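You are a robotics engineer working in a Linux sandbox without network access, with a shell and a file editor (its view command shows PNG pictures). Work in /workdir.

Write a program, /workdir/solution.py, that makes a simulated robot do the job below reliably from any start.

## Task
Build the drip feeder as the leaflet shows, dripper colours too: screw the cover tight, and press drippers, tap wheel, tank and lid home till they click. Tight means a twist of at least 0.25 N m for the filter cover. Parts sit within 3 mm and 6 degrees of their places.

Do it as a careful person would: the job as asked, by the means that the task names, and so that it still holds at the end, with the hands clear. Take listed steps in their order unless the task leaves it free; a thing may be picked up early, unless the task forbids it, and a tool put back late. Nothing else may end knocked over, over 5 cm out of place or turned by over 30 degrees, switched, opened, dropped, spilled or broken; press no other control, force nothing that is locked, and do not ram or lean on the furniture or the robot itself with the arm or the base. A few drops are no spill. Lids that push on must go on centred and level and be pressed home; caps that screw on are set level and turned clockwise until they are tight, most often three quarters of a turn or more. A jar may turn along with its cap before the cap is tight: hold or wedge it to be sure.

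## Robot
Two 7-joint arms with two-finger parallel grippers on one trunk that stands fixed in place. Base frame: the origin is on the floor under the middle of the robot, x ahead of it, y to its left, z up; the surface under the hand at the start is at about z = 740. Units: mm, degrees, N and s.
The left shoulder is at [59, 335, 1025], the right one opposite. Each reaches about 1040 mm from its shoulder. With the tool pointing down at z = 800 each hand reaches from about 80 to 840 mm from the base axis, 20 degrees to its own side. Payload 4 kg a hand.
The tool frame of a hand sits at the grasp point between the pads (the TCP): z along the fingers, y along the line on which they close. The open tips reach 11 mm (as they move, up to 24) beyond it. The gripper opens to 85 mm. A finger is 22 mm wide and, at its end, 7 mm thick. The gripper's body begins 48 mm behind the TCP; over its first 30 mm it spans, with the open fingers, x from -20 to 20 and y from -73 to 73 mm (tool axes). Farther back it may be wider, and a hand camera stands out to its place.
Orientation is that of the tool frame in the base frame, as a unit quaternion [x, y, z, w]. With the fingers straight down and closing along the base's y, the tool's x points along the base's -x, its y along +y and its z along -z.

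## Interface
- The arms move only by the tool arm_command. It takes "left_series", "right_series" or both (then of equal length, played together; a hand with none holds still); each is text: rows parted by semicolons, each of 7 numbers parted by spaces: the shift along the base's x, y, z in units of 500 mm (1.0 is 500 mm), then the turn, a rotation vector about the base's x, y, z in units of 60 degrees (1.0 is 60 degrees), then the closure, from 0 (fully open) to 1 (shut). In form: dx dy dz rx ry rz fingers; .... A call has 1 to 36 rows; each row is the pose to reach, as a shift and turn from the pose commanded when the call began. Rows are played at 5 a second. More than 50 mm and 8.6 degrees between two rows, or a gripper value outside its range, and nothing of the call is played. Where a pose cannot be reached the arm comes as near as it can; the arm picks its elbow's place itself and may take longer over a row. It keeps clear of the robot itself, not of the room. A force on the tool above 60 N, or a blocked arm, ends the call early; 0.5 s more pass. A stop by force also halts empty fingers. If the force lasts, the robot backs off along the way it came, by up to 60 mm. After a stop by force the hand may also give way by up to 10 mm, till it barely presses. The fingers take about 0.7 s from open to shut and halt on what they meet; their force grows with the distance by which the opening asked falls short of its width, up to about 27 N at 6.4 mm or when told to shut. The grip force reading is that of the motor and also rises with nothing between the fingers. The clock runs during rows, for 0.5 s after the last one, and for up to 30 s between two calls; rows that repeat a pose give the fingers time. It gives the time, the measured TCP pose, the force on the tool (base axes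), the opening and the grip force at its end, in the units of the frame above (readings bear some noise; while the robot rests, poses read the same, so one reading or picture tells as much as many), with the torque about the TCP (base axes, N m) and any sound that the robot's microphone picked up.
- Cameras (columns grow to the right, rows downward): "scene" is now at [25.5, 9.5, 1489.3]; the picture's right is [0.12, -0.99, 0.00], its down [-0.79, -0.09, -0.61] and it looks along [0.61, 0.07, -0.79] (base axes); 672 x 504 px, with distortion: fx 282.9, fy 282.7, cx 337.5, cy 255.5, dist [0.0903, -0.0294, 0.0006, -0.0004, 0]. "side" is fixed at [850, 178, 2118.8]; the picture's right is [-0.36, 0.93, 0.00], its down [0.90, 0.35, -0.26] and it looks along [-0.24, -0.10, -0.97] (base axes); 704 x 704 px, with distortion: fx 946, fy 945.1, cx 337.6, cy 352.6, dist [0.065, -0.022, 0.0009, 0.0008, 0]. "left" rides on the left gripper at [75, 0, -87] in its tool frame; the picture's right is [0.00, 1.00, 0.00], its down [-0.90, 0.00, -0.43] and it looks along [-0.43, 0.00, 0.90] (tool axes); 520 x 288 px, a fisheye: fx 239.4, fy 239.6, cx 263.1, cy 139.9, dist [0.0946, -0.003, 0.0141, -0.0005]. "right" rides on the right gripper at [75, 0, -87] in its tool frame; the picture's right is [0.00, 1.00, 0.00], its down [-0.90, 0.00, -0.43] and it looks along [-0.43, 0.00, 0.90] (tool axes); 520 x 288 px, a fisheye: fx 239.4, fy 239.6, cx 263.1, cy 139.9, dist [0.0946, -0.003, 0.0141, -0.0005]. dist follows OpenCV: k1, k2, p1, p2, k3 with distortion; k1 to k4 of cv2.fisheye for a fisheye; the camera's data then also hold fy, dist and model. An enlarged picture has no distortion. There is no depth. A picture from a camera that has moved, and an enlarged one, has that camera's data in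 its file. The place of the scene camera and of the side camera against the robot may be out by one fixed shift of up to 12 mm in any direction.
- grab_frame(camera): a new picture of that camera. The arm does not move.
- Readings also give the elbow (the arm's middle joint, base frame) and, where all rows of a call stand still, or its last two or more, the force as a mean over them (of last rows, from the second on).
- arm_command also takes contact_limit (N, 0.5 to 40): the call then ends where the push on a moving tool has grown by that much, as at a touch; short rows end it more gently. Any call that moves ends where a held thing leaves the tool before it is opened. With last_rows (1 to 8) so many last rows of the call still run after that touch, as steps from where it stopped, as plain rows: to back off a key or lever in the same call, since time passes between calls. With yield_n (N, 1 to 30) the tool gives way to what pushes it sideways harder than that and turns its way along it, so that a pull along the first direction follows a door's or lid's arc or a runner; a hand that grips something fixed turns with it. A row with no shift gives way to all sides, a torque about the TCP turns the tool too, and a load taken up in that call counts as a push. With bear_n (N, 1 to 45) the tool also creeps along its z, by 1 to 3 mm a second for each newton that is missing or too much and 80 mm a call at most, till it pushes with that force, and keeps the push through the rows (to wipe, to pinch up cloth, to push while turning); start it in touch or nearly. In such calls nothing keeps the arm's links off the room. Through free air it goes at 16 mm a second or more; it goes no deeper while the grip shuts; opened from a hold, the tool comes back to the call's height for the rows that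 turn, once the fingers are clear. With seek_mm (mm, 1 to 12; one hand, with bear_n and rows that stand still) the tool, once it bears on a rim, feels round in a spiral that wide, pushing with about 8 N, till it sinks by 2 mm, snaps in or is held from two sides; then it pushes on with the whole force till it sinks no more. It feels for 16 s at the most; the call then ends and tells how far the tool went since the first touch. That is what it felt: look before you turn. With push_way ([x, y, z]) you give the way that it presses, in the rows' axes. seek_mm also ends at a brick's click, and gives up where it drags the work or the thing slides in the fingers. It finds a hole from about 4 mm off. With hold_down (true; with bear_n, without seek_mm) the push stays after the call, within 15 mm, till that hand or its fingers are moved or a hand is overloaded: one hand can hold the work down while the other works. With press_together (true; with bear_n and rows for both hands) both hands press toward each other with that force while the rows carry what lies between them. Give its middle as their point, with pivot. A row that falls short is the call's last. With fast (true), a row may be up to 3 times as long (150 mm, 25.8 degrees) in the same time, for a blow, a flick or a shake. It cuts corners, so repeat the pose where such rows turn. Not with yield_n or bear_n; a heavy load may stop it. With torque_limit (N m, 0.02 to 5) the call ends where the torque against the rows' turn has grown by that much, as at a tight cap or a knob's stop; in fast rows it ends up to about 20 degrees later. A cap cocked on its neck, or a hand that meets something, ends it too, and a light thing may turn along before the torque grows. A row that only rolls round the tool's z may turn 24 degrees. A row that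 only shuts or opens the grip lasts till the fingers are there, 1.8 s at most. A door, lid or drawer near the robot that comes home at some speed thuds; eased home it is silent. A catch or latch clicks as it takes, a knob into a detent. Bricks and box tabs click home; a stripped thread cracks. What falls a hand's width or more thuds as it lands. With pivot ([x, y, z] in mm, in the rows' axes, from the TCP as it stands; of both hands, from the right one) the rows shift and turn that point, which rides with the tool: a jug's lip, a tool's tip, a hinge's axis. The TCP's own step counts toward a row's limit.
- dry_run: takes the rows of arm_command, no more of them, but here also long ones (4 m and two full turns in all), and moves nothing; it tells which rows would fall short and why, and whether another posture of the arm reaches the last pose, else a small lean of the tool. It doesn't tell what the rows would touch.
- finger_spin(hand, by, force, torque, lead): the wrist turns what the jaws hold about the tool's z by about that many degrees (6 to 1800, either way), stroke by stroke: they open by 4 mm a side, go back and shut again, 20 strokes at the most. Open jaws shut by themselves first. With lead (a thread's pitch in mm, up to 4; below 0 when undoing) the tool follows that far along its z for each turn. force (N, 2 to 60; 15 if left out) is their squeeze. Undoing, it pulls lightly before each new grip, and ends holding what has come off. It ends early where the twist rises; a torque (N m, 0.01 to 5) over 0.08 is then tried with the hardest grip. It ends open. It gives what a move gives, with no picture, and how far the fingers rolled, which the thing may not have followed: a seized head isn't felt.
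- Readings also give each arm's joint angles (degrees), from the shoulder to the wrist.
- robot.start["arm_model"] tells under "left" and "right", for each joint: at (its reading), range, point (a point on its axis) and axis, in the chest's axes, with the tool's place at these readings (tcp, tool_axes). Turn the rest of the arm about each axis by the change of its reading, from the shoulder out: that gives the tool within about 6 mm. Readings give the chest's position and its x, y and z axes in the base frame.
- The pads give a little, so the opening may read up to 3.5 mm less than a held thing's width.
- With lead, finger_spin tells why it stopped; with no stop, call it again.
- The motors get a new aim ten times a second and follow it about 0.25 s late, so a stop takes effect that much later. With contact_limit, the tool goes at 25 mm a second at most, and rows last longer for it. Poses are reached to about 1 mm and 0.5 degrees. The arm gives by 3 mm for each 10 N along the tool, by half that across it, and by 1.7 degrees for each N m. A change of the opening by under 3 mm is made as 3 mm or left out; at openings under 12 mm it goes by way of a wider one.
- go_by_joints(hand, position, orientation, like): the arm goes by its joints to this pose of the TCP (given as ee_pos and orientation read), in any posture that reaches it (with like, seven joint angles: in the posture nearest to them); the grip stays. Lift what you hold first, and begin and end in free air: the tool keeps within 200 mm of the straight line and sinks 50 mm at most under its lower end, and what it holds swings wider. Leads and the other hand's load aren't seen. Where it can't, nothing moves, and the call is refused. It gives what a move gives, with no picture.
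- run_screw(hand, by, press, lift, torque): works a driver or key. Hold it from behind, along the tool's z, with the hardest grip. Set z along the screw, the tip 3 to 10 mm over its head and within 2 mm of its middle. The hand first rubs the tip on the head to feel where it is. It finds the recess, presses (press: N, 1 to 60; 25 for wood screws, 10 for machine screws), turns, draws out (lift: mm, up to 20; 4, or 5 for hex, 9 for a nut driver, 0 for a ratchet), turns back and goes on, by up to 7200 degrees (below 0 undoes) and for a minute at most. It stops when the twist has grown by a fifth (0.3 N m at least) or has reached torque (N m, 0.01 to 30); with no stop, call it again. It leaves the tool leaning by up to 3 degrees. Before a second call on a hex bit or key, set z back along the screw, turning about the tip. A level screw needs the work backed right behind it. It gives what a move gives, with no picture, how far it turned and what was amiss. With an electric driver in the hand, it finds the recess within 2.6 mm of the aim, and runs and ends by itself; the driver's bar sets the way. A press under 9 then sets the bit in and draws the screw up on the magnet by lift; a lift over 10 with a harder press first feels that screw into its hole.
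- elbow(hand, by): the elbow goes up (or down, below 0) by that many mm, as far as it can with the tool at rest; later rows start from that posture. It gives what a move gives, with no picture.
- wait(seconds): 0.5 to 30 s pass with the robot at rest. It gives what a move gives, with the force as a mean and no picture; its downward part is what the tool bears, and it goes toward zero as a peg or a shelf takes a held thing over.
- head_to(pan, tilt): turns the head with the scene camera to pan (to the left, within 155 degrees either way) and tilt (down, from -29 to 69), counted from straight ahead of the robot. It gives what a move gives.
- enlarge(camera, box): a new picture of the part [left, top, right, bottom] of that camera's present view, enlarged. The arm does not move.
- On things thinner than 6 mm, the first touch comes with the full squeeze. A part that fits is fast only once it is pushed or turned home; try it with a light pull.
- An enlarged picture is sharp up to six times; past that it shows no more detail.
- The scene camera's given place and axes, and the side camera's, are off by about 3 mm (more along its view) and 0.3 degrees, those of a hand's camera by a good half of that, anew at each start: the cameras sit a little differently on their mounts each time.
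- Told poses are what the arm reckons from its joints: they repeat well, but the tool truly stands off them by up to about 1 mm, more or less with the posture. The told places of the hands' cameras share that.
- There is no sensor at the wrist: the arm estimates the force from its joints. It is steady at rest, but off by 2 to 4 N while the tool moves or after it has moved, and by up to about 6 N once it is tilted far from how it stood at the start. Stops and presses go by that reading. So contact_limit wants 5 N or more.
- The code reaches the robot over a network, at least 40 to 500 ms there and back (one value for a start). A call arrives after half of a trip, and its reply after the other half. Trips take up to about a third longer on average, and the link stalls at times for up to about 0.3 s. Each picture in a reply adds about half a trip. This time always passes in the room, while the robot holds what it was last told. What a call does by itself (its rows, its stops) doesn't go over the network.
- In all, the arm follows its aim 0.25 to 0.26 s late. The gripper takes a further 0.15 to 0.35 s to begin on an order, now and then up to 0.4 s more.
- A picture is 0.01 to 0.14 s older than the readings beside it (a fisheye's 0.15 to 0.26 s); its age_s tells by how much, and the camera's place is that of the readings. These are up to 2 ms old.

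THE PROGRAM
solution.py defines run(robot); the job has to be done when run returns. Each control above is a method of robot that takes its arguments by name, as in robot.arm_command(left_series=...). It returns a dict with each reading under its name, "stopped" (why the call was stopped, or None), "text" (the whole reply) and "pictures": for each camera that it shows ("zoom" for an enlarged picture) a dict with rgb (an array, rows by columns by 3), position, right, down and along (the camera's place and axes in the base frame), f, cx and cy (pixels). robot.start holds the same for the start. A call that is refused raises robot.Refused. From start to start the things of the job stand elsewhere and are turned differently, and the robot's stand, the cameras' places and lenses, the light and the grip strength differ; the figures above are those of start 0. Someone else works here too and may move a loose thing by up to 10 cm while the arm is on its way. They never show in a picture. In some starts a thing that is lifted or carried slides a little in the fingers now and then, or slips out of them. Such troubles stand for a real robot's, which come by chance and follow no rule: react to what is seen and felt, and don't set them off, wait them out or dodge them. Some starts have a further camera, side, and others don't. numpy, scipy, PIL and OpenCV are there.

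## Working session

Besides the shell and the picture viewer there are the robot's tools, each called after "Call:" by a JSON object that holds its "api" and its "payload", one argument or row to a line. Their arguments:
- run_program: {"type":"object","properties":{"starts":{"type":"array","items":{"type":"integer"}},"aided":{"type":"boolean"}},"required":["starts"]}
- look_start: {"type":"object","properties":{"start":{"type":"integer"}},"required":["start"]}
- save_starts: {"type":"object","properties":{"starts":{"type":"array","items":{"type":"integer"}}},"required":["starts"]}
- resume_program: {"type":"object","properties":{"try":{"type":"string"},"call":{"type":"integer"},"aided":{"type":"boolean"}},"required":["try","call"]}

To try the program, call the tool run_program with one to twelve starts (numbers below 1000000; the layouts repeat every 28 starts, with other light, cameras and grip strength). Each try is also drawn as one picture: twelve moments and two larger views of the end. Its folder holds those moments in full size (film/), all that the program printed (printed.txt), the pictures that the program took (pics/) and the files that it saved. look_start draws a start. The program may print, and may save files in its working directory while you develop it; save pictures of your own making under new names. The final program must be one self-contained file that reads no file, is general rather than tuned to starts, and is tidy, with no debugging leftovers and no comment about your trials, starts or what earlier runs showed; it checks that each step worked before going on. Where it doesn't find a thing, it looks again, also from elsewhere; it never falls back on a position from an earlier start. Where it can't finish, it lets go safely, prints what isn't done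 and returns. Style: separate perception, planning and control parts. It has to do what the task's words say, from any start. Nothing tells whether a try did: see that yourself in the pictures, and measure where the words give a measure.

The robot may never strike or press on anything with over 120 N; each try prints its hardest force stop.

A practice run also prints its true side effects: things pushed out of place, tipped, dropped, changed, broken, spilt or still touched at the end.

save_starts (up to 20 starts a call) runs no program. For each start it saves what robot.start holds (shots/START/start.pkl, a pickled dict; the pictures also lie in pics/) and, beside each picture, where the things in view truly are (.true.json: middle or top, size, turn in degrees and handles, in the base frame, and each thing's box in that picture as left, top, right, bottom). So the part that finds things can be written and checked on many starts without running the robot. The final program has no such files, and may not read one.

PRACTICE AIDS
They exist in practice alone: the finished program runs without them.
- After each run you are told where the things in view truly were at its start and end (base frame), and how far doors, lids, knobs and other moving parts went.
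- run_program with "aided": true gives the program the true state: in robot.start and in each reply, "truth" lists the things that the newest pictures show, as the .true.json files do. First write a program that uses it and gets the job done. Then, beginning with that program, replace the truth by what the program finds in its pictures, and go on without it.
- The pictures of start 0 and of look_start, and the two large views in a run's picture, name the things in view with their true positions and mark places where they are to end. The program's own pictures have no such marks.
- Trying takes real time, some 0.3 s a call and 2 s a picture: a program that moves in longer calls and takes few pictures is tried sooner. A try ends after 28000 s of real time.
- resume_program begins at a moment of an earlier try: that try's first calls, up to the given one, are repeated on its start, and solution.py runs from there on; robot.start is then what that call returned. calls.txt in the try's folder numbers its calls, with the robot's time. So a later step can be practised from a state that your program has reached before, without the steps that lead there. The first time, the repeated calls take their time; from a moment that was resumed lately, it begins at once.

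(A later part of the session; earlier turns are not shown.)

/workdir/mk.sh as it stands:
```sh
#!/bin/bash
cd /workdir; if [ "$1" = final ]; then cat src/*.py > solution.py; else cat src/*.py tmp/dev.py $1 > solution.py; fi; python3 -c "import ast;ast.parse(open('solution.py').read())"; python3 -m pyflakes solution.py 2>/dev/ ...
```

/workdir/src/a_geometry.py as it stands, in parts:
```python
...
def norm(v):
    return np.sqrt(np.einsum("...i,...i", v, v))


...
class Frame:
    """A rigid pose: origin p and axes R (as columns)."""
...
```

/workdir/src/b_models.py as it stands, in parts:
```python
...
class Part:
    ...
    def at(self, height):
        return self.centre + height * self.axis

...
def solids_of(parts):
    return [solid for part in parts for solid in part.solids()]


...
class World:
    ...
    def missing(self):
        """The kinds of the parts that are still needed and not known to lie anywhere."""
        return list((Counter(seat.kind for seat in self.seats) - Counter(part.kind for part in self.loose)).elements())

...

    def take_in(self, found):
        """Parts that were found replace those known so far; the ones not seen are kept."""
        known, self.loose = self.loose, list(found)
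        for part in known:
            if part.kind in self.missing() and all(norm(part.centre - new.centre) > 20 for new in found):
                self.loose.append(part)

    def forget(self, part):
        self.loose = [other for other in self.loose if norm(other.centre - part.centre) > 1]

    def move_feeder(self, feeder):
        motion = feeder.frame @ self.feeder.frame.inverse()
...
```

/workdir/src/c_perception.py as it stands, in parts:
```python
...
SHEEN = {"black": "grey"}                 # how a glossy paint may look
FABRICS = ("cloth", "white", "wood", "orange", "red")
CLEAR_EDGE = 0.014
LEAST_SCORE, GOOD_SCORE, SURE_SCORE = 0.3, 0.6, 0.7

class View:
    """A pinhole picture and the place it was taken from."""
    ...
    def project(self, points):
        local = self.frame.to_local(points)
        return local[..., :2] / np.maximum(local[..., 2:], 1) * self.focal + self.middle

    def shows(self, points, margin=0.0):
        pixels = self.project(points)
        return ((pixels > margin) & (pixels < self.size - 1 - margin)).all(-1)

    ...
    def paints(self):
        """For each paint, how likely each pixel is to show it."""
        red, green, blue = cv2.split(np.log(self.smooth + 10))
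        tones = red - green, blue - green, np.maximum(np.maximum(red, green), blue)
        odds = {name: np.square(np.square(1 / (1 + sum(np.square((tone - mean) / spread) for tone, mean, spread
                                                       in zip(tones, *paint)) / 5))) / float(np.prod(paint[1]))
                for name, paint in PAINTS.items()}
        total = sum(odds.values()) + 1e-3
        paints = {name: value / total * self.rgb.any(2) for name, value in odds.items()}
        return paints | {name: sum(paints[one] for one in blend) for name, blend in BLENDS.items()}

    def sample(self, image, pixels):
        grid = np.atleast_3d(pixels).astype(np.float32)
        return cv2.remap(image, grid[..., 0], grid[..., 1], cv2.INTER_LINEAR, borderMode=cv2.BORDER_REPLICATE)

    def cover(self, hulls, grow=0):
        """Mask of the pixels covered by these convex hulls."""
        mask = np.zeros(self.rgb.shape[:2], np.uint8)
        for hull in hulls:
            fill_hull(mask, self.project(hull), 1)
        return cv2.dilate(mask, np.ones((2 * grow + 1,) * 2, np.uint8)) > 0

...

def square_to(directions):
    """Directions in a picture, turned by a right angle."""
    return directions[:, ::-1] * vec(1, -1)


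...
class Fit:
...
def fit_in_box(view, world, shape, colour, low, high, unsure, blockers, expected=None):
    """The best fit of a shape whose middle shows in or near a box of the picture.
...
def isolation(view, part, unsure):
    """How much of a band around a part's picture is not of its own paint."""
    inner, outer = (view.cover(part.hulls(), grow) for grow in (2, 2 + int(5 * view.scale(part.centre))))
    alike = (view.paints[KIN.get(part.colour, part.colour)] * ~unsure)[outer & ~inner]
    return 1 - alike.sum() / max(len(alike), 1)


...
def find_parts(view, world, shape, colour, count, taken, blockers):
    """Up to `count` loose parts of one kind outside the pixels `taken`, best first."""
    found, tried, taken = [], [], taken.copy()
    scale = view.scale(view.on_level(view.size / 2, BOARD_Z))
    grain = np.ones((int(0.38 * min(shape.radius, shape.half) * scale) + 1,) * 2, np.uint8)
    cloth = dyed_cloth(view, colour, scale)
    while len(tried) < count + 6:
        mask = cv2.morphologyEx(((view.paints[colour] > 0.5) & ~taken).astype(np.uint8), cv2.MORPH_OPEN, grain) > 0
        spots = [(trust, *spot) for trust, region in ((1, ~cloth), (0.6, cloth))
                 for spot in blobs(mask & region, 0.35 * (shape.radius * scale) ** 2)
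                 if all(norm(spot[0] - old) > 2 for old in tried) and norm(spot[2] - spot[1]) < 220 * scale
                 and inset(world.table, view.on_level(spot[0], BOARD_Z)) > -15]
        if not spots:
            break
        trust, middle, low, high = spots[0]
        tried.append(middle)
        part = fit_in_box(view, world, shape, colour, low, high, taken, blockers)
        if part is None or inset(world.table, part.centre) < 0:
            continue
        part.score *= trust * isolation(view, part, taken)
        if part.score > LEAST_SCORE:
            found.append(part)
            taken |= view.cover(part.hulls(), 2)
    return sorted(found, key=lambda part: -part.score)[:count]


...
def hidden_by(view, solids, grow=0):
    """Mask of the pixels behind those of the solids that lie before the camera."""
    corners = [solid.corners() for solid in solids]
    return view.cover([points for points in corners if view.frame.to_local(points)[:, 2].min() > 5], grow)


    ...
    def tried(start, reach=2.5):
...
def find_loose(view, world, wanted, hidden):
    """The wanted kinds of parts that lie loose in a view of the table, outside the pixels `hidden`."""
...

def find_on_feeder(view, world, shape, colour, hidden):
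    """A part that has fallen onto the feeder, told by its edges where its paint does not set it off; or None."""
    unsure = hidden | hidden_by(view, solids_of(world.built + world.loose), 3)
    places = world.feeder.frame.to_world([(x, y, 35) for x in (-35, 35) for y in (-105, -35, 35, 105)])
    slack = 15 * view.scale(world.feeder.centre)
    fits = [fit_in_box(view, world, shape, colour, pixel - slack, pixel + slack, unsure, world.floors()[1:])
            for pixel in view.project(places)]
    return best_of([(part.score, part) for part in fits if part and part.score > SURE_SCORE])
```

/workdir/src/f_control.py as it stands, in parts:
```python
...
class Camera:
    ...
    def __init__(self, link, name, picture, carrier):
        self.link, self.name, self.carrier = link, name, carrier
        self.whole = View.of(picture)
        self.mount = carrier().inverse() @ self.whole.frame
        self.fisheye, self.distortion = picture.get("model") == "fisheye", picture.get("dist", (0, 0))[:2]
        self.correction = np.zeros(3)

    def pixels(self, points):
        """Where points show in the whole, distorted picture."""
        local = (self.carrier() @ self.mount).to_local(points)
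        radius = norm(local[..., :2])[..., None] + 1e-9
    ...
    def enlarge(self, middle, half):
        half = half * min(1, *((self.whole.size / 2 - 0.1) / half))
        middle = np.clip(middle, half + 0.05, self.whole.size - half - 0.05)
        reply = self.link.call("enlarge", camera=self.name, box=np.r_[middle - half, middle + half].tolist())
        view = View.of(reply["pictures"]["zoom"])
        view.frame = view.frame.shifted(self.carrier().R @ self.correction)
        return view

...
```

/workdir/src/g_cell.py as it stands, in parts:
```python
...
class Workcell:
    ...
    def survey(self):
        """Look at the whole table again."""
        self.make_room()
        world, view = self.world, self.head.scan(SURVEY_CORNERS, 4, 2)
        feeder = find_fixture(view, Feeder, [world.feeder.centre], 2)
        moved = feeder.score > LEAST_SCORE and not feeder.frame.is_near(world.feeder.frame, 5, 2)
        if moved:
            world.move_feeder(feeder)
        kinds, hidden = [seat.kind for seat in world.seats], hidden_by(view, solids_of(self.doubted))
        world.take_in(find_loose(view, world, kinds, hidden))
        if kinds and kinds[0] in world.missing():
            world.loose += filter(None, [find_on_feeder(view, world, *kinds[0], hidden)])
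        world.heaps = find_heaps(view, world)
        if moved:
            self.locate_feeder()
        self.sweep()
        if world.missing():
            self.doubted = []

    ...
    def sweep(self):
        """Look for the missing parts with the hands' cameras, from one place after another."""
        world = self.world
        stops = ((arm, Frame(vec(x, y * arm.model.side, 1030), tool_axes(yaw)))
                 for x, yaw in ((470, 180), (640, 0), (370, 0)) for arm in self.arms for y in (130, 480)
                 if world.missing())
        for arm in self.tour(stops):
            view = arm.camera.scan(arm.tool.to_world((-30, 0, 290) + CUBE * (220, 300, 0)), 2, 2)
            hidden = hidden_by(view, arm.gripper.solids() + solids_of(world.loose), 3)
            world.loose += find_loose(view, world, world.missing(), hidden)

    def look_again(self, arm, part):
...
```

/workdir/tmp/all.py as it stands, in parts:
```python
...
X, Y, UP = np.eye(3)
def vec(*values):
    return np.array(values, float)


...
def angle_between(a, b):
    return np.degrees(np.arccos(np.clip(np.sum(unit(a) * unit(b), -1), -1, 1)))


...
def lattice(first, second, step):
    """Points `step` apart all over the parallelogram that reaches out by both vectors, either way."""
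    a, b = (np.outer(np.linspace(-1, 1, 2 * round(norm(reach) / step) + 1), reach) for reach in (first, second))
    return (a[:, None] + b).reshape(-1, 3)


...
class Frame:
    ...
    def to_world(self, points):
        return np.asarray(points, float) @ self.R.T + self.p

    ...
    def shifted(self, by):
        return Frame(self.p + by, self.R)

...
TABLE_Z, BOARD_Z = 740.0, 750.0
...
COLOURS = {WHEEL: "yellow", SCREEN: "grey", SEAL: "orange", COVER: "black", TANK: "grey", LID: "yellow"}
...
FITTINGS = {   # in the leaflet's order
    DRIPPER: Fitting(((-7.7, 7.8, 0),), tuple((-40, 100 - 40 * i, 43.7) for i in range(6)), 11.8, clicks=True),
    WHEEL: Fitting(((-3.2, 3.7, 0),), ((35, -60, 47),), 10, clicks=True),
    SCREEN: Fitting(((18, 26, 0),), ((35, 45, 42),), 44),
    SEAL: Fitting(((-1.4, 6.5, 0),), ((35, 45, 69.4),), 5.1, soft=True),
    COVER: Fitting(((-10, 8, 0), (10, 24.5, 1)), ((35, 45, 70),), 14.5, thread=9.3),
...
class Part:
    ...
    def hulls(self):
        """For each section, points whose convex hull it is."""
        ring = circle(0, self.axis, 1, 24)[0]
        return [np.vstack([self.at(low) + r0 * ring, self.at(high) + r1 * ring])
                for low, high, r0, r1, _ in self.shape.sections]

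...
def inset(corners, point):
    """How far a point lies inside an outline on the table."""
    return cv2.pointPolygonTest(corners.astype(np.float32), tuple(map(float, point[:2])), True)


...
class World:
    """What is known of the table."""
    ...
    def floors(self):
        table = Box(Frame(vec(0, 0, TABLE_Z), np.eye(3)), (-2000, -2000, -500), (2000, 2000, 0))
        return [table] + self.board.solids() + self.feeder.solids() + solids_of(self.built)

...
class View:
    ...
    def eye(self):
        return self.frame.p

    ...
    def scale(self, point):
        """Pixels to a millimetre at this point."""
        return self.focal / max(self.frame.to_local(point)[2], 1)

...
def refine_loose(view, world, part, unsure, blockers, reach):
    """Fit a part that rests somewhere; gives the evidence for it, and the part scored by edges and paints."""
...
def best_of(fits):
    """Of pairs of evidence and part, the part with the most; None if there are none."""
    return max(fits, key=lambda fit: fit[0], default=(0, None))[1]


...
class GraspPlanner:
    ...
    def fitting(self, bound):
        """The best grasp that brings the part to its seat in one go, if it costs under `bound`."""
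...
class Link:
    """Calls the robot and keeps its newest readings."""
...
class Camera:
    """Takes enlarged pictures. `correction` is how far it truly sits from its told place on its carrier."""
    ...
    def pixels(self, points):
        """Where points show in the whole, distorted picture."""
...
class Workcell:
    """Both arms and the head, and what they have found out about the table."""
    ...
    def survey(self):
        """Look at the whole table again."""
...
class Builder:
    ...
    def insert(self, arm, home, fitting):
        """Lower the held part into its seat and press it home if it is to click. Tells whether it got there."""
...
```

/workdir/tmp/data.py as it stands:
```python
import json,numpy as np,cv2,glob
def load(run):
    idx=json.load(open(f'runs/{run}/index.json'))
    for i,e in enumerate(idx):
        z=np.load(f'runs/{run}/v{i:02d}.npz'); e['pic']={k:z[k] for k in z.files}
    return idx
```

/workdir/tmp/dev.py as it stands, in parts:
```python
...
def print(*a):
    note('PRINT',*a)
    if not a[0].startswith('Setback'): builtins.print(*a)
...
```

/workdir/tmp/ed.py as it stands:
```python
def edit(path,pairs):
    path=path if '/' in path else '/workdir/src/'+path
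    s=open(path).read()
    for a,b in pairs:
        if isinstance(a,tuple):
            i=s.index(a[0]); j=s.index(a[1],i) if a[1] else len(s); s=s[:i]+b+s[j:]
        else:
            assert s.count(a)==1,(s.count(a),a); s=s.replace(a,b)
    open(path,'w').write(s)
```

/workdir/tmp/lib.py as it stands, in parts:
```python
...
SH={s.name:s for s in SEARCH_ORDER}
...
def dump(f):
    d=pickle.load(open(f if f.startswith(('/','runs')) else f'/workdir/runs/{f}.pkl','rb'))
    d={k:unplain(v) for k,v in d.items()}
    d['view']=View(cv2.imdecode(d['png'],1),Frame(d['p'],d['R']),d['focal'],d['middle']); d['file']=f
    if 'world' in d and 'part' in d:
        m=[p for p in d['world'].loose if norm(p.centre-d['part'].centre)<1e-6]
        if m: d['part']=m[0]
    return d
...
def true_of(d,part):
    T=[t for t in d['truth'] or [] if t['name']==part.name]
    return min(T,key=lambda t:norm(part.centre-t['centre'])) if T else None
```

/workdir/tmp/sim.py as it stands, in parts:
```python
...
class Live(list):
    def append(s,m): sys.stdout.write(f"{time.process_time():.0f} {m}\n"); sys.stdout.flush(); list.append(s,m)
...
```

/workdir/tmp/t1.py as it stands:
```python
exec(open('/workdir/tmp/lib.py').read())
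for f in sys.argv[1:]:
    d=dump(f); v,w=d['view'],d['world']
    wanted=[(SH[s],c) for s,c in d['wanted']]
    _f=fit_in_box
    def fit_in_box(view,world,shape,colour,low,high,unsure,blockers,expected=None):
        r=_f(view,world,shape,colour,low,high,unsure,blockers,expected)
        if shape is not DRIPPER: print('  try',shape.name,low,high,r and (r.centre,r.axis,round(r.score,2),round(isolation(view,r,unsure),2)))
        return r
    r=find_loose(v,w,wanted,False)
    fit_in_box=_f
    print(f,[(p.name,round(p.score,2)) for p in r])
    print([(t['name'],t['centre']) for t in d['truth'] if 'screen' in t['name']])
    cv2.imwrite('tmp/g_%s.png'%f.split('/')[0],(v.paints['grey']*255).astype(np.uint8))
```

```bash
cd /workdir && cat > tmp/t3.py <<'E'
exec(open('/workdir/tmp/lib.py').read())
import os
def hues(v):
    l=np.log(v.smooth+10); return np.dstack([l[...,0]-l[...,1],l[...,2]-l[...,1]])
def mode(h,c,r):
    c=np.array(c)
    for _ in range(5):
        near=h[norm(h-c)<r]
        if len(near)<10: return c*np.nan,0
        c=np.median(near,0)
    return c,len(near)/len(h)
R={k:[] for k in('scene','left','right')}
for s in sorted(map(int,os.listdir('shots'))):
    st=pickle.load(open(f'shots/{s}/start.pkl','rb'))
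    row=[]
    for c in R:
        cam=Camera(None,c,st['pictures'][c],lambda:Frame(np.zeros(3),np.eye(3)))
        pts=np.array([(x,y,TABLE_Z) for x in range(200,800,10) for y in range(-500,501,10)],float)
        px=cam.pixels(pts); px=px[((px>0)&(px<cam.whole.size-1)).all(1)].astype(int)
        h=hues(cam.whole)[px[:,1],px[:,0]]
        t,n=mode(h,(-0.2,0.08),0.12); w,m=mode(h,(0.24,-0.51),0.2)
        R[c].append(np.r_[t,w]); row.append(f'{c[0]} {t} {n:.2f} {w} {m:.2f}')
    if s<14: print(s,*row)
for c,A in R.items():
    A=np.array(A); print(c,np.nanmean(A,0),np.nanstd(A,0),np.nanstd(A[:,2:]-A[:,:2],0), np.isnan(A).any(1).sum())
print(np.corrcoef([np.array(R[c])[:,1] for c in R]))
E
python3 tmp/t3.py; sed -n 1,60p src/a_geometry.py; grep -n "def lattice" -A6 src/a_geometry.py
```

```text
0 s [-0.2   0.08] 0.59 [ 0.28 -0.5 ] 0.22 l [-0.2  0.1] 0.40 [ 0.22 -0.46] 0.33 r [-0.23  0.12] 0.35 [ 0.19 -0.43] 0.34
1 s [-0.24  0.1 ] 0.59 [ 0.24 -0.48] 0.21 l [-0.28  0.09] 0.41 [ 0.14 -0.48] 0.30 r [-0.24  0.12] 0.45 [ 0.18 -0.45] 0.26
2 s [-0.2   0.09] 0.60 [ 0.26 -0.49] 0.22 l [-0.17  0.07] 0.38 [ 0.2  -0.47] 0.33 r [-0.14  0.05] 0.41 [ 0.23 -0.49] 0.33
3 s [-0.19  0.07] 0.62 [ 0.3  -0.51] 0.21 l [-0.25  0.12] 0.52 [ 0.18 -0.45] 0.23 r [-0.24  0.11] 0.54 [ 0.19 -0.45] 0.22
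4 s [-0.15  0.06] 0.60 [ 0.33 -0.53] 0.22 l [-0.16  0.05] 0.35 [ 0.25 -0.51] 0.36 r [-0.09  0.01] 0.29 [ 0.31 -0.54] 0.37
5 s [-0.25  0.13] 0.58 [ 0.24 -0.44] 0.24 l [-0.22  0.11] 0.51 [ 0.21 -0.45] 0.30 r [-0.25  0.13] 0.37 [ 0.17 -0.43] 0.36
6 s [-0.24  0.11] 0.58 [ 0.24 -0.48] 0.22 l [-0.2   0.08] 0.52 [ 0.2  -0.47] 0.25 r [-0.18  0.08] 0.51 [ 0.21 -0.47] 0.24
7 s [-0.19  0.08] 0.57 [ 0.29 -0.5 ] 0.23 l [-0.2  0.1] 0.54 [ 0.22 -0.48] 0.25 r [-0.2   0.09] 0.42 [ 0.21 -0.49] 0.31
8 s [-0.18  0.06] 0.59 [ 0.23 -0.5 ] 0.21 l [-0.18  0.05] 0.51 [ 0.17 -0.46] 0.25 r [-0.17  0.03] 0.36 [ 0.17 -0.48] 0.35
9 s [-0.21  0.07] 0.59 [ 0.26 -0.51] 0.22 l [-0.19  0.07] 0.46 [ 0.22 -0.49] 0.29 r [-0.15  0.06] 0.34 [ 0.26 -0.5 ] 0.37
10 s [-0.2   0.08] 0.58 [ 0.24 -0.49] 0.21 l [-0.22  0.1 ] 0.50 [ 0.15 -0.43] 0.26 r [-0.2   0.07] 0.39 [ 0.18 -0.47] 0.32
11 s [-0.19  0.04] 0.61 [ 0.27 -0.54] 0.21 l [-0.13  0.01] 0.43 [ 0.25 -0.54] 0.31 r [-0.19  0.04] 0.50 [ 0.19 -0.51] 0.26
12 s [-0.23  0.12] 0.52 [ 0.26 -0.45] 0.24 l [-0.2   0.09] 0.55 [ 0.21 -0.47] 0.24 r [-0.21  0.07] 0.47 [ 0.2  -0.49] 0.28
13 s [-0.19  0.08] 0.61 [ 0.29 -0.51] 0.21 l [-0.18  0.08] 0.43 [ 0.23 -0.48] 0.31 r [-0.16  0.07] 0.37 [ 0.24 -0.47] 0.36
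scene [-0.22  0.09  0.26 -0.49] [0.03 0.03 0.04 0.03] [0.02 0.01] 0
left [-0.21  0.1   0.2  -0.46] [0.04 0.03 0.04 0.04] [0.02 0.02] 0
right [-0.2   0.09  0.2  -0.46] [0.04 0.04 0.04 0.04] [0.02 0.02] 0
[[1.   0.75 0.66]
 [0.75 1.   0.81]
 [0.66 0.81 1.  ]]
"""Builds the drip feeder of the leaflet with a two-armed robot.

Models      the shapes of the kit's parts, the fixtures and the gripper, and what is known of the table
Perception  fits these models to the paints and edges of the head's and the hands' pictures
Planning    chooses arms, grasps and clear paths
Control     moves the arms, takes the leaflet's steps in order, checks each by sight, sound and feel,
            and looks at the table afresh after trouble
"""
import itertools
import re
from collections import Counter
from dataclasses import dataclass, field, replace
from functools import cache, cached_property

import cv2
import numpy as np
from scipy import ndimage
from scipy.spatial.transform import Rotation

# ----------------------------------------------------------------------------------------
# Geometry helpers (mm and degrees, base frame)
# ----------------------------------------------------------------------------------------

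X, Y, UP = np.eye(3)


def vec(*values):
    return np.array(values, float)


def norm(v):
    return np.sqrt(np.einsum("...i,...i", v, v))


def unit(v):
    v = np.asarray(v, float)
    return v / np.maximum(norm(v), 1e-9)[..., None]


def cross(a, b):
    return a[..., [1, 2, 0]] * b[..., [2, 0, 1]] - a[..., [2, 0, 1]] * b[..., [1, 2, 0]]


def turns(vectors):
    """Rotation matrix (or a stack of them) of a rotation vector."""
    return Rotation.from_rotvec(vectors, degrees=True).as_matrix()


def turn(axis, degrees):
    return turns(np.asarray(degrees, float)[..., None] * axis)


def rotvec(matrix):
    return Rotation.from_matrix(matrix).as_rotvec(degrees=True)


def angle_between(a, b):
    return np.degrees(np.arccos(np.clip(np.sum(unit(a) * unit(b), -1), -1, 1)))


109:def lattice(first, second, step):
110-    """Points `step` apart all over the parallelogram that reaches out by both vectors, either way."""
111-    a, b = (np.outer(np.linspace(-1, 1, 2 * round(norm(reach) / step) + 1), reach) for reach in (first, second))
112-    return (a[:, None] + b).reshape(-1, 3)
113-
114-
115-def join(curves):
```

```bash
cd /workdir && cat > tmp/t4.py <<'E'
exec(open('/workdir/tmp/lib.py').read())
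import os
ORDER=[(s,p) for s,f in FITTINGS.items() for p in f.places]
seen=set()
for f in sorted(glob.glob('runs/03[0-3]_*/d*.pkl')):
    if os.path.getsize(f)<1.8e6: continue
    d=dump(f)
    if d['tag']!='survey' or d['view'].eye[2]<1300: continue
    v,w=d['view'],d['world']; n=len(w.built)
    if n<6 or n>11 or (f.split('/')[1],n) in seen: continue
    seen.add((f.split('/')[1],n))
    shape,place=ORDER[n]
    seat=Part(shape,COLOURS[shape],w.feeder.frame.to_world(place),UP)
    un=np.zeros(v.rgb.shape[:2],bool)
    fits=[refine_loose(v,w,replace(seat,centre=seat.centre+r*UP),un,w.floors()[1:],4*v.scale(seat.centre)) for r in (0,FITTINGS[shape].entry/2)]
    p=best_of(fits); t=true_of(d,seat)
    print(f[5:],shape.name,round(p.score,2),p.centre-seat.centre,round(angle_between(p.axis,UP)),'true',t and vec(*t['centre'])-seat.centre)
E
python3 tmp/t4.py
```

```text
030_start238/d000.pkl tap wheel 0.02 [-0.88 -1.56 -0.  ] 0 true None
031_start300/d047.pkl tap wheel 0.02 [-2.13  0.11 -0.  ] 0 true [  92.28 -151.3   -40.66]
031_start300/d056.pkl filter screen 0.37 [ 0.66 -0.25 -0.44] 0 true [-32.22 106.03 -15.28]
031_start300/d069.pkl orange seal 0.01 [-6.39 -0.22  5.06] 0 true [ 80.18 -29.42 -62.05]
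031_start300/d103.pkl feed tank 0.22 [-3.45 -0.78  1.52] 0 true [   2.47  130.53 -112.82]
031_start300/d112.pkl tank lid 0.01 [-7.14  0.77  9.5 ] 0 true [  22.47  102.53 -183.82]
031_start301/d074.pkl orange seal 0.01 [-5.31 -0.95  5.22] 0 true [ 111.32 -110.15  -62.73]
031_start301/d113.pkl tank lid 0.02 [-8.15 -1.17  9.5 ] 0 true [ 112.21  170.24 -189.81]
031_start302/d048.pkl tap wheel 0.03 [-0.06  0.84 -0.01] 0 true [  52.07 -220.45  -39.88]
031_start302/d057.pkl filter screen 0.49 [ 0.78  0.31 -0.42] 0 true [ 53.76  76.77 -26.69]
031_start302/d070.pkl orange seal 0.01 [-3.62  1.11  5.01] 0 true [101.28 153.94 -61.9 ]
031_start302/d085.pkl filter cover 0.29 [-0.3  -1.58 -3.19] 0 true [ 54.79 156.08 -42.89]
031_start303/d066.pkl orange seal 0.27 [-5.2  -0.1   5.09] 0 true [ 4.95 12.19  5.12]
031_start303/d081.pkl filter cover 0.21 [ 1.74 -1.86  6.99] 0 true [-12.39 134.39 -44.93]
031_start303/d100.pkl feed tank 0.25 [ 7.94 -0.37  1.29] 0 true [-19.66  56.87 -88.09]
031_start304/d051.pkl tap wheel 0.03 [ 4.26  1.04 -0.  ] 0 true [  51.09 -102.57  -39.32]
031_start304/d063.pkl filter screen 0.36 [-1.43 -4.34  0.16] 0 true [-13.34  64.33  -5.49]
031_start305/d105.pkl tank lid 0.01 [ 2.3  -0.87 -2.49] 0 true [  55.59   38.18 -183.75]
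031_start306/d059.pkl tap wheel 0.03 [ 0.37 -0.54 -0.  ] 0 true [  33.84 -161.34  -40.03]
031_start306/d079.pkl orange seal 0.01 [-5.65 -1.66  5.08] 0 true [ 81.84  40.13 -61.5 ]
031_start306/d094.pkl filter cover 0.24 [ 2.23  1.58 -3.1 ] 0 true [-17.36 150.84 -44.07]
031_start308/d068.pkl filter screen 0.39 [-1.11  0.79  0.56] 0 true [-32.    51.07  -5.22]
031_start308/d084.pkl orange seal 0.01 [-3.6  -0.39  5.15] 0 true [ 93.48  69.52 -61.51]
031_start308/d101.pkl filter cover 0.19 [ 0.67  3.02 -3.04] 0 true [-20.56 176.21 -44.35]
031_start309/d048.pkl tap wheel 0.03 [ 6.97 -0.2   0.01] 0 true [  9.42 -53.58 -30.13]
031_start309/d068.pkl orange seal 0.01 [-6.23  0.58  5.05] 0 true [ 28.56 120.37 -62.53]
031_start309/d083.pkl filter cover 0.28 [-1.76 -2.46 -3.02] 0 true [-22.54 113.47 -44.86]
031_start310/d052.pkl tap wheel 0.03 [ 0.13 -0.64  0.  ] 0 true [  61.04 -195.57  -41.98]
031_start310/d061.pkl filter screen 0.42 [0.78 2.07 0.15] 0 true [-74.22 -42.38  27.25]
031_start311/d050.pkl tap wheel 0.02 [-3.33  3.04 -0.  ] 0 true [  -6.55 -259.31  -32.07]
031_start311/d083.pkl filter cover 0.31 [-4.02  2.73 -3.05] 0 true [-38.27 114.25 -45.51]
031_start311/d102.pkl feed tank 0.22 [3.83 1.37 0.68] 0 true [ -87.29  233.67 -112.55]
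031_start311/d111.pkl tank lid 0.01 [ 4.15 -1.85 -2.51] 0 true [  67.71   98.67 -189.55]
032_start304/d000.pkl filter screen 0.33 [-2.14 -1.88 -0.03] 0 true None
032_start304/d035.pkl filter cover 0.2 [-7.12  0.06 14.5 ] 0 true None
033_start313/d065.pkl tap wheel 0.02 [-1.3  -1.56  0.  ] 0 true [  2.38 -81.29 -38.01]
033_start313/d074.pkl filter screen 0.32 [ 0.01 -3.67 -0.95] 0 true [-105.55   31.82   -5.56]
033_start313/d087.pkl orange seal 0.01 [-4.28 -1.09  5.01] 0 true [ 11.    77.57 -51.85]
033_start313/d121.pkl feed tank 0.24 [ 7.68 -3.72  0.87] 0 true [-781.5   383.79 -860.98]
033_start314/d054.pkl tap wheel 0.02 [-2.62 -3.35 -0.  ] 0 true [   8.15 -123.17  -40.41]
033_start314/d063.pkl filter screen 0.34 [-0.11 -0.6  -0.49] 0 true [-73.97 110.24 -14.67]
033_start314/d089.pkl filter cover 0.22 [ 0.65  1.35 -3.36] 0 true [-13.85 163.82 -45.57]
033_start314/d115.pkl tank lid 0.77 [ 3.81 -0.68 -2.42] 0 true [-0.65  1.03  3.34]
033_start315/d071.pkl orange seal 0.01 [-5.45 -1.04  5.06] 0 true [  74.26 -102.74  -61.96]
033_start315/d086.pkl filter cover 0.22 [-6.52 -2.66 14.49] 0 true [  1.34  99.94 -39.33]
033_start315/d120.pkl tank lid 0.02 [ 2.17 -0.61 -2.5 ] 0 true [  95.88   61.04 -188.25]
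033_start317/d071.pkl filter screen 0.37 [0.65 0.32 0.54] 0 true [-117.38  246.25  -15.02]
033_start317/d178.pkl orange seal 0.0 [-4.07  0.74  5.02] 0 true [115.93 174.59 -61.7 ]
033_start319/d064.pkl filter screen 0.36 [ 7.79  2.1  22.93] 0 true [-168.41  244.88  -35.79]
033_start319/d079.pkl orange seal 0.05 [-6.39 -0.08  5.  ] 0 true [ 90.51  15.99 -62.34]
033_start319/d118.pkl tank lid 0.02 [-8.69  0.74  9.5 ] 0 true [ 110.49   90.23 -190.28]
033_start320/d064.pkl tap wheel 0.03 [ 0.64 -0.64  0.  ] 0 true [-238.31 -151.22  -49.78]
033_start320/d075.pkl filter screen 0.55 [ 1.41 -2.13  0.55] 0 true [-164.75  -46.74  -38.17]
033_start320/d101.pkl filter cover 0.26 [-0.12 -1.62 -3.25] 0 true [-34.17 131.07 -38.11]
033_start320/d129.pkl feed tank 0.3 [-1.63  1.83  1.21] 0 true [-390.19  209.36 -122.31]
033_start320/d138.pkl tank lid 0.79 [ 6.14  2.65 -2.46] 0 true [-0.19  1.36  2.69]
033_start321/d060.pkl filter screen 0.35 [ 0.   -1.35  0.67] 0 true [-38.89  64.29  -4.16]
033_start321/d100.pkl filter cover 0.26 [ 0.7  -1.53 -3.03] 0 true [-339.73 -499.74  -49.75]
033_start321/d126.pkl tank lid 0.01 [-7.96 -0.72  9.5 ] 0 true [  67.84  102.1  -188.54]
033_start322/d055.pkl filter screen 0.36 [ 5.92 -2.77 22.83] 0 true [ 20.26  70.3  -16.17]
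033_start322/d085.pkl filter cover 0.22 [-6.71  1.06 14.5 ] 0 true [-190.06  395.66  -55.34]
033_start322/d120.pkl tank lid 0.02 [ 3.5  -0.95 -2.51] 0 true [  66.92   59.89 -184.26]
033_start323/d059.pkl filter screen 0.27 [-0.21 -0.3  -0.4 ] 0 true [-23.65 286.27 -14.29]
033_start323/d072.pkl orange seal 0.01 [-5.57  0.77  5.06] 0 true [ -9.34 122.28 -61.96]
033_start323/d087.pkl filter cover 0.2 [ 3.86  1.59 -2.83] 0 true [-138.7   196.58  -42.86]
033_start323/d106.pkl feed tank 0.21 [-3.47 -1.01  0.73] 0 true [ 145.62   39.69 -119.2 ]
```

```bash
cd /workdir && python3 - <<'E'
import sys; sys.path.insert(0,'/workdir/tmp')
from ed import edit
edit('src/c_perception.py',[
('''FABRICS = ("cloth", "white", "wood", "orange", "red")
''','''FABRICS = ("cloth", "white", "wood", "orange", "red")
TABLE_HUE = vec(-0.19, 0.07)              # of the table's top in a picture with no colour cast
'''),
('''        red, green, blue = cv2.split(np.log(self.smooth + 10))
        tones = red - green, blue - green, np.maximum(np.maximum(red, green), blue)
''','''        tones = tones_of(self.smooth)
'''),
('''def square_to(directions):
''','''def tones_of(rgb):
    red, green, blue = cv2.split(np.log(rgb + 10))
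    return red - green, blue - green, np.maximum(np.maximum(red, green), blue)


def white_balance(view, pixels):
    """Gains for red, green and blue that undo a camera's colour cast, from pixels that mostly show the table."""
    hues, hue = view.sample(np.dstack(tones_of(view.smooth)[:2]), pixels[None])[0], TABLE_HUE
    for _ in range(5):
        near = hues[norm(hues - hue) < 0.12]
        hue = np.median(near, 0) if len(near) > len(hues) / 10 else hue
    return np.exp(np.insert(TABLE_HUE - hue, 1, 0))


def square_to(directions):
'''),
('''def find_on_feeder(view, world, shape, colour, hidden):
    """A part that has fallen onto the feeder, told by its edges where its paint does not set it off; or None."""
    unsure = hidden | hidden_by(view, solids_of(world.built + world.loose), 3)
    places = world.feeder.frame.to_world([(x, y, 35) for x in (-35, 35) for y in (-105, -35, 35, 105)])
    slack = 15 * view.scale(world.feeder.centre)
    fits = [fit_in_box(view, world, shape, colour, pixel - slack, pixel + slack, unsure, world.floors()[1:])
            for pixel in view.project(places)]
    return best_of([(part.score, part) for part in fits if part and part.score > SURE_SCORE])
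''','''def find_on_feeder(view, world, seat, hidden):
    """The part for a seat, fallen onto that seat or onto the feeder, where its paint does not set it off; or None."""
    unsure, blockers = hidden | hidden_by(view, solids_of(world.built + world.loose), 3), world.floors()[1:]
    places = world.feeder.frame.to_world([(x, y, 35) for x in (-35, 35) for y in (-105, -35, 35, 105)])
    scale = view.scale(seat.centre)
    fits = [fit_in_box(view, world, *seat.kind, pixel - 15 * scale, pixel + 15 * scale, unsure, blockers)
            for pixel in view.project(places)]
    fits += [refine_loose(view, world, replace(seat, centre=seat.at(rise)), hidden, blockers, 4 * scale)[1]
             for rise in (0, 5, 10)]
    return best_of([(part.score, part) for part in fits if part and part.score > SURE_SCORE])
'''),
])
edit('src/g_cell.py',[
('''find_on_feeder(view, world, *kinds[0], hidden)''','''find_on_feeder(view, world, world.seats[0], hidden)'''),
('''        """Look for the missing parts with the hands' cameras, from one place after another."""
        world = self.world
''','''        """Look for the missing parts with the hands' cameras, from one place after another.

        A faint match counts only if no better one turns up.
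        """
        world, faint = self.world, []
'''),
('''            world.loose += find_loose(view, world, world.missing(), hidden)
''','''            for part in find_loose(view, world, world.missing(), hidden):
                (world.loose if part.score > GOOD_SCORE else faint).append(part)
        world.fill_up(sorted(faint, key=lambda part: -part.score))
'''),
])
edit('src/b_models.py',[
('''    def take_in(self, found):
        """Parts that were found replace those known so far; the ones not seen are kept."""
        known, self.loose = self.loose, list(found)
        for part in known:
            if part.kind in self.missing() and all(norm(part.centre - new.centre) > 20 for new in found):
                self.loose.append(part)
''','''    def take_in(self, found):
        """Parts that were found replace those known so far; the ones not seen are kept."""
        known, self.loose = self.loose, list(found)
        self.fill_up(known)

    def fill_up(self, parts):
        """Add those of these parts that are missing and lie where no other does."""
        for part in parts:
            if part.kind in self.missing() and all(norm(part.centre - other.centre) > 18 for other in self.loose):
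                self.loose.append(part)
'''),
])
edit('src/f_control.py',[
('''        self.correction = np.zeros(3)

    def pixels''','''        self.correction = np.zeros(3)
        spots = self.pixels(vec(500, 0, TABLE_Z) + lattice(300 * X, 500 * Y, 10))
        self.gains = white_balance(self.whole, spots[((spots > 0) & (spots < self.whole.size)).all(1)])

    def pixels'''),
('''        view.frame = view.frame.shifted(self.carrier().R @ self.correction)
''','''        view.rgb = np.minimum(view.rgb * self.gains, 255).astype(np.uint8)
        view.frame = view.frame.shifted(self.carrier().R @ self.correction)
'''),
])
E
cat > tmp/t5.py <<'E'
exec(open('/workdir/tmp/lib.py').read())
import os
for s in [0,4,11,1003]:
    st=pickle.load(open(f'shots/{s}/start.pkl','rb'))
    print(s,[Camera(None,c,st['pictures'][c],lambda:Frame(np.zeros(3),np.eye(3))).gains for c in('scene','left','right')], st['pictures']['left']['rgb'].dtype)
def balanced(v):
    pts=vec(500, 0, TABLE_Z) + lattice(300 * X, 500 * Y, 10)
    g=white_balance(v,v.project(pts[v.shows(pts)]))
    return View(np.minimum(v.rgb*g,255).astype(np.uint8),v.frame,v.focal,v.middle),g
for f in sys.argv[1:]:
    d=dump(f); v,w=d['view'],d['world']
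    wanted=[(SH[s],c) for s,c in d['wanted']]
    v,g=balanced(v)
    r=find_loose(v,w,wanted,False)
    print(f,g,len(r),[(p.name,round(float(p.score),2),round(float(norm(p.centre-true_of(d,p)['centre'])))) for p in r])
E
python3 tmp/t5.py 033_start317/d000 033_start320/d000; python3 -c "
import cv2
a=cv2.imread('/workdir/runs/033_start320/d000.jpg')
cv2.imwrite('/workdir/tmp/a.png',a[200:760,450:1500])"
```

```text
0 [array([1.01, 1.  , 0.99]), array([1.01, 1.  , 0.98]), array([1.04, 1.  , 0.95])] uint8
4 [array([0.97, 1.  , 1.01]), array([0.97, 1.  , 1.02]), array([0.91, 1.  , 1.06])] uint8
11 [array([1.  , 1.  , 1.03]), array([0.95, 1.  , 1.06]), array([1.  , 1.  , 1.03])] uint8
1003 [array([1.03, 1.  , 0.98]), array([0.97, 1.  , 0.99]), array([0.98, 1.  , 0.99])] uint8
033_start317/d000 [1.08 1.   0.89] 12 [('blue dripper', 0.73, 1), ('blue dripper', 0.73, 1), ('green dripper', 0.91, 2), ('green dripper', 0.9, 3), ('red dripper', 0.89, 2), ('red dripper', 0.85, 2), ('tank lid', 0.81, 2), ('tap wheel', 0.8, 2), ('orange seal', 0.8, 3), ('filter cover', 0.77, 3), ('feed tank', 0.8, 3), ('filter screen', 0.69, 2)]
033_start320/d000 [1.   1.   1.01] 11 [('blue dripper', 0.67, 1), ('green dripper', 0.83, 1), ('green dripper', 0.81, 1), ('red dripper', 0.83, 1), ('red dripper', 0.7, 2), ('tank lid', 0.8, 1), ('tap wheel', 0.74, 1), ('orange seal', 0.87, 1), ('filter cover', 0.75, 2), ('feed tank', 0.68, 2), ('filter screen', 0.71, 1)]
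```

View /workdir/tmp/a.png

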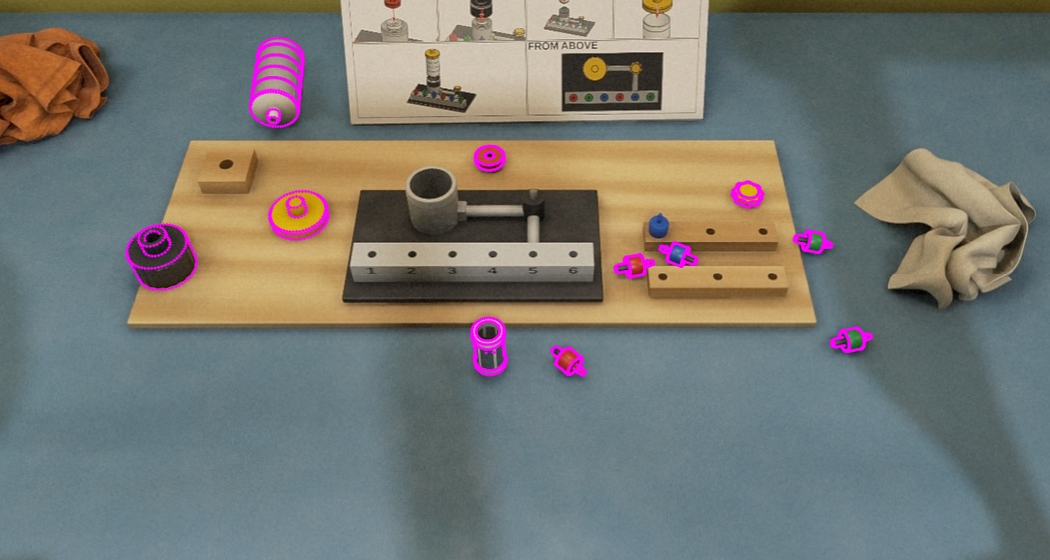

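```bash
cd /workdir && sed -i 's/if shape is not DRIPPER: print/if colour=="blue": print/' tmp/t1.py && python3 tmp/t1.py 033_start320/d000 | head; sed -n 10,30p runs/033_start320/log.txt | cut -c1-200; grep -n "def footing" -A14 src/b_models.py; grep -n "class Board" -A32 src/b_models.py
```

```text
  try dripper [1101  416] [1119  438] (array([ 637.4 , -149.4 ,  760.16]), array([0.47, 0.88, 0.  ]), np.float64(0.67), np.float32(1.0))
033_start320/d000 [('blue dripper', np.float64(0.67)), ('green dripper', np.float64(0.83)), ('green dripper', np.float64(0.81)), ('red dripper', np.float64(0.83)), ('red dripper', np.float64(0.7)), ('tank lid', np.float64(0.8)), ('tap wheel', np.float64(0.74)), ('orange seal', np.float64(0.87)), ('filter cover', np.float64(0.75)), ('feed tank', np.float64(0.68)), ('filter screen', np.float64(0.71))]
[('filter screen', [521.0, 41.0, 766.0])]
  #30 t46 l 8 p [631.8  69.3 950.3] F [-1.3  2.3  1.2] Tz 0.18 o 85.1 g 0.1
colours ['red', 'green', 'blue', 'red', 'blue', 'green']
 d0 survey 11/12 21s [67, 83, 81, 83, 70, 80, 74, 87, 75, 68, 71]
  #33 t70 l 8 p [ 469.7  129.6 1029.9] F [0.  0.  2.6] Tz -0.04 o 85.1 g 0.1
 d1 survey 1/1 2s [71]
prepared head [ 4.9 -8.9  4.8] feeder [656.8  60.2 749.8] 0.81 board [688.4  60.3 750. ] cams [ 3.5 -1.7 -3.7] [-0.8 -0.6 -3.1]
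== blue dripper fit right c1.8 at [ 663.1 -130.4  773.6] ax [ 0. -0. -1.] mid [ 0.  -0.  20.3] open 36.5 z [ 0. -0. -1.] gz [ 0.  0. -1.] 6.3s
  #39 t82 l 13 p [ 380.8  560.7 1000.1] F [0.4 0.8 2.3] Tz 0.06 o 85.1 g 0.1
  #41 t88 r 23 p [ 648.2 -178.8  855.1] F [-1.9 -0.5 -1.4] Tz 0.01 o 36.5 g 0.1
  #43 t90 r 5 p [ 662.8 -130.5  863.7] F [-0.7 -1.  -0.4] Tz -0.09 o 36.5 g 0.1
 d2 again blue dripper moved [1.6 0.9 0.1] ax [-0.0, 0.0, 1.0] s 0.73 err [-0.3  0.5  0.7] tilt 0/0
  #45 t92 r 2 p [ 665.1 -129.5  864.5] F [-2.2  0.3 -1.4] Tz -0.13 o 36.5 g 0.1
  #46 t93 r 3 p [ 664.5 -130.1  822.7] F [-2.6 -0.4  2. ] Tz 0.0 o 36.5 g 0.1
  #47 t95 r 7 contact_limit=8 p [ 664.4 -129.3  794.7] F [-1.3 -0.7  0.9] Tz 0.02 o 35.8 g 0.0
  #48 t97 r 3 p [ 664.4 -129.4  794.7] F [-1.3 -0.6  0.9] Tz 0.01 o 20.8 g 24.8
  #49 t99 r 5 p [ 664.1 -129.4  844.6] F [-1.1 -0.6 -1.5] Tz -0.11 o 20.8 g 24.2
  #51 t103 r 17 p [617.   80.5 847.9] F [-1.3 -1.6 -0.6] Tz -0.02 o 20.8 g 25.0
 d3 held slid [-0.5 -0.2  0.5] swung [-0.1  1.1  0. ] s 0.45 err [-1.2  0.8 -0.7] tilt 1/2
 d4 mate (array([0. , 0.5, 0.9]), -0.1) hit 1256 sup 0.7
 d5 mate (array([-0.2, -0.4, -1. ]), 0.2) hit 375 sup 0.53
  #55 t107 r 3 contact_limit=8 p [617.8  80.3 832.8] F [-2.2  1.2 -0.1] Tz -0.01 o 20.5 g 24.6
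242:    def footing(self):
243-        """Points of its skin that it may rest on; upright, its peg is taken to be in a hole."""
244-        points = np.vstack(self.hulls())
245-        sunk = self.shape.peg if self.axis[2] > 0.97 else 0
246-        return points[(points - self.centre) @ self.axis > sunk - self.shape.half - 0.1]
247-
248-    def patches(self, eye):
249-        """Convex patches and their paints, in the order in which to paint them."""
250-        level = (eye - self.centre) @ self.axis
251-        patches = [(abs(level - (low + high) / 2), hull, paint or self.colour)
252-                   for hull, (low, high, _, _, paint) in zip(self.hulls(), self.shape.sections)]
253-        patches = [patch[1:] for patch in sorted(patches, key=lambda patch: -patch[0])]
254-        half = self.shape.half
255-        return patches + [(circle(self.at(np.sign(level) * half), self.axis, r, 16)[0], "hollow")
256-                          for low, high, r in self.shape.bores if high - low == 2 * half and abs(level) > half]
311:class Board(Fixture):
312-    """The plywood board with its two dripper racks and the tank's stand; z = 0 on its top."""
313-    colour = "wood"
314-    SLAB = ((-130, -340, -10), (130, 340, 0))
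315-    BLOCKS = (((-99, -314, 0), (-71, -176, 16)), ((-39, -314, 0), (-11, -176, 16)),
316-              ((44, 254, 0), (96, 306, 20)))
317-    HOLES = [((x, y, 16), 4.5) for x in (-85, -25) for y in (-190, -245, -300)] + [((70, 280, 20), 7)]
318-
319-    def solids(self):
320-        return [self.box(corners) for corners in (self.SLAB, *self.BLOCKS)]
321-
322-    def patches(self, eye):
323-        return [(self.box(self.SLAB).corners(), "wood")]
324-
325-    def outline(self, eye):
326-        holes = [circle(self.frame.to_world(centre), UP, radius, 8) for centre, radius in self.HOLES]
327-        return unhidden(*join(holes + [edge for box in self.solids() for edge in box.edges(12)]), eye, self.solids())
328-
329-
330-class Feeder(Fixture):
331-    """The feeder's base; z = 0 under the middle of its plate, the row of holes towards -x."""
332-    colour = "black"
333-    PLATE = ((-75, -130, 0), (75, 130, 8.3))
334-    MANIFOLD = ((-55, -120, 8), (-25, 120, 36))
335-    HOLES = [(-40, 100 - 40 * i, 36) for i in range(6)]
336-    RODS = (   # (from, to, radius, paint): two pipes, the tap's post, its spindle and the filter bowl
337-        ((35, -48, 18), (35, 19, 18), 6, "white"), ((-25, -60, 18), (23, -60, 18), 6, "white"),
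338-        ((35, -60, 8), (35, -60, 40), 12, "black"), ((35, -60, 40), (35, -60, 50), 4, "hollow"),
339-        ((35, 45, 8), (35, 45, 60), 26.1, "hollow"))
340-    RIMS = (((35, -60, 40), 12), ((35, -60, 50), 3), ((35, 45, 60), 26.1), ((35, 45, 60), 21.9))
341-
342-    def solids(self):
343-        rods = [(*self.frame.to_world([start, end]), radius) for start, end, radius, _ in self.RODS]
```

```bash
cd /workdir && python3 - <<'E'
import sys; sys.path.insert(0,'/workdir/tmp')
from ed import edit
edit('src/c_perception.py',[
('''    found, tried, taken = [], [], taken.copy()
''','''    found, barren, taken = [], [], taken.copy()
'''),
('''    while len(tried) < count + 6:
''','''    for _ in range(count + 6):
'''),
('''for old in tried) and''','''for old in barren) and'''),
('''        tried.append(middle)
        part = fit_in_box(view, world, shape, colour, low, high, taken, blockers)
        if part is None or inset(world.table, part.centre) < 0:
            continue
        part.score *= trust * isolation(view, part, taken)
        if part.score > LEAST_SCORE:
            found.append(part)
            taken |= view.cover(part.hulls(), 2)
''','''        part = fit_in_box(view, world, shape, colour, low, high, taken, blockers)
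        if part:
            part.score *= trust * isolation(view, part, taken) * (inset(world.table, part.centre) >= 0)
        if part and part.score > LEAST_SCORE:
            found.append(part)
            taken |= view.cover(part.hulls(), 2)
        else:
            barren.append(middle)
'''),
])
E
cat > tmp/t6.py <<'E'
import os; os.environ['OMP_NUM_THREADS']='1'; os.environ['OPENBLAS_NUM_THREADS']='1'
exec(open('/workdir/tmp/lib.py').read())
cv2.setNumThreads(1)
def balanced(v):
    pts=vec(500, 0, TABLE_Z) + lattice(300 * X, 500 * Y, 10)
    g=white_balance(v,v.project(pts[v.shows(pts)]))
    return View(np.minimum(v.rgb*g,255).astype(np.uint8),v.frame,v.focal,v.middle),g
fs=sorted(glob.glob('runs/02[14]_*/d000.pkl')+glob.glob('runs/03[13]_*/d000.pkl'))[int(sys.argv[1])::2]
for f in fs:
    d=dump(f); v,w=d['view'],d['world']
    wanted=[(SH[s],c) for s,c in d['wanted']]
    v,g=balanced(v)
    r=find_loose(v,w,wanted,False)
    errs=[(p.name,round(float(p.score),2),round(float(norm(p.centre-true_of(d,p)['centre'])))) for p in r if true_of(d,p)]
    print(f[5:-9],g,len(r),'min',round(min(p.score for p in r),2),'mean',round(np.mean([p.score for p in r]),2),len(errs),[e for e in errs if e[2]>7],flush=True)
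E
(python3 tmp/t6.py 0 > tmp/t6_0.txt 2>&1 &); sleep 2; (python3 tmp/t6.py 1 > tmp/t6_1.txt 2>&1 &)
cat > tmp/resume11.py <<'E'
# probe: resume with 11 parts built
_run0=run
_lf=Workcell.locate_feeder
def _locate(self):
    w=self.world
    if not w.built:
        cols=['red','green','blue','red','blue','green']
        w.built=[Part(shape, COLOURS.get(shape) or cols[i], w.feeder.frame.to_world(place), UP) for shape, fitting in FITTINGS.items() for i, place in enumerate(fitting.places)]
        _lf(self); w.built=w.built[:11]
    else: _lf(self)
Workcell.locate_feeder=_locate
_sw=Workcell.sweep
def _sweep(self):
    Workcell.sweep=_sw; self.survey()
Workcell.sweep=_sweep
_W=World.missing
def _missing(self):
    if len(self.seats)==12: self.seats=self.seats[11:]
    return _W(self)
World.missing=_missing
class _R:
    def __init__(s,r):
        s._r=r; s.start=dict(r.start); s.start['pictures']={c:r.grab_frame(camera=c)['pictures'][c] for c in('left','right')}
    def __getattr__(s,n): return getattr(s._r,n)
_li=Link.__init__
def _init(self,robot): _li(self,robot); self.clicks=8
Link.__init__=_init
def run(robot): _run0(_R(robot))
E
./mk.sh tmp/resume11.py; grep -n -A8 "DROP tank lid" runs/033_start314/log.txt runs/033_start320/log.txt | cut -c1-200
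```

```text
runs/033_start314/log.txt:444:PRINT DROP tank lid [593.  55. 988.]
runs/033_start314/log.txt-445-  #507 t1152 l 3 p [ 594.1   54.8 1016.5] F [-0.7  2.   1.4] Tz 0.1 o 25.9 g 0.0
runs/033_start314/log.txt-446-  #508 t1153 r wait seconds=1 p [ 380.1 -560.2 1000.3] F [-0.2 -0.3 -0.3] Tz -0.01 o 72.1 g 0.1
runs/033_start314/log.txt-447-PRINT Setback: dropped.
runs/033_start314/log.txt-448-  #510 t1157 l 16 p [379.8 560.3 999.7] F [ 1.8  0.9 -1.5] Tz 0.14 o 25.9 g 0.0
runs/033_start314/log.txt-449- d115 survey 0/1 0s []
runs/033_start314/log.txt-450-  #520 t1170 l 13 p [ 470.1  129.7 1030.5] F [-0.7  1.7  0.8] Tz 0.11 o 85.3 g 0.1
runs/033_start314/log.txt-451- d116 survey 0/1 0s []
runs/033_start314/log.txt-452-  #526 t1174 l 11 p [ 469.6  480.4 1030. ] F [ 0.2 -0.9  1.4] Tz 0.15 o 85.3 g 0.2
--
runs/033_start320/log.txt:489:PRINT DROP tank lid [ 693.  106. 1007.]
runs/033_start320/log.txt-490-  #585 t1208 l 3 p [ 689.4  106.1 1033.9] F [-1.7 -0.3 -0.1] Tz -0.03 o 25.6 g 0.0
runs/033_start320/log.txt-491-  #586 t1210 r wait seconds=1 p [ 380.3 -560.1  999.8] F [-0.1  0.2 -0.5] Tz 0.05 o 74.2 g 0.1
runs/033_start320/log.txt-492-PRINT Setback: dropped.
runs/033_start320/log.txt-493-  #588 t1214 l 16 p [380.2 560.3 999.9] F [-0.6 -0.5  1.1] Tz 0.04 o 25.6 g 0.0
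runs/033_start320/log.txt-494- d138 survey 0/1 0s []
runs/033_start320/log.txt-495-  #598 t1230 l 23 p [ 460.8  175.2 1026.9] F [0.1 0.7 1.7] Tz -0.01 o 84.8 g 0.0
runs/033_start320/log.txt-496-  #600 t1232 l 6 p [ 470.5  130.3 1029.9] F [-0.2  0.3  1.6] Tz 0.02 o 84.8 g 0.0
runs/033_start320/log.txt-497- d139 survey 0/1 0s []
```

```bash
cd /workdir && sed -n 508,513p runs/033_start314/calls.txt | cut -c1-150; sed -n 586,590p runs/033_start320/calls.txt | cut -c1-150
```

```text
508 1153.4 s wait
509 1153.5 s dry_run
510 1157.2 s arm_command
511 1157.3 s enlarge
512 1157.4 s enlarge
513 1157.5 s enlarge
586 1209.7 s wait
587 1209.8 s dry_run
588 1213.6 s arm_command
589 1213.8 s enlarge
590 1213.9 s enlarge
```

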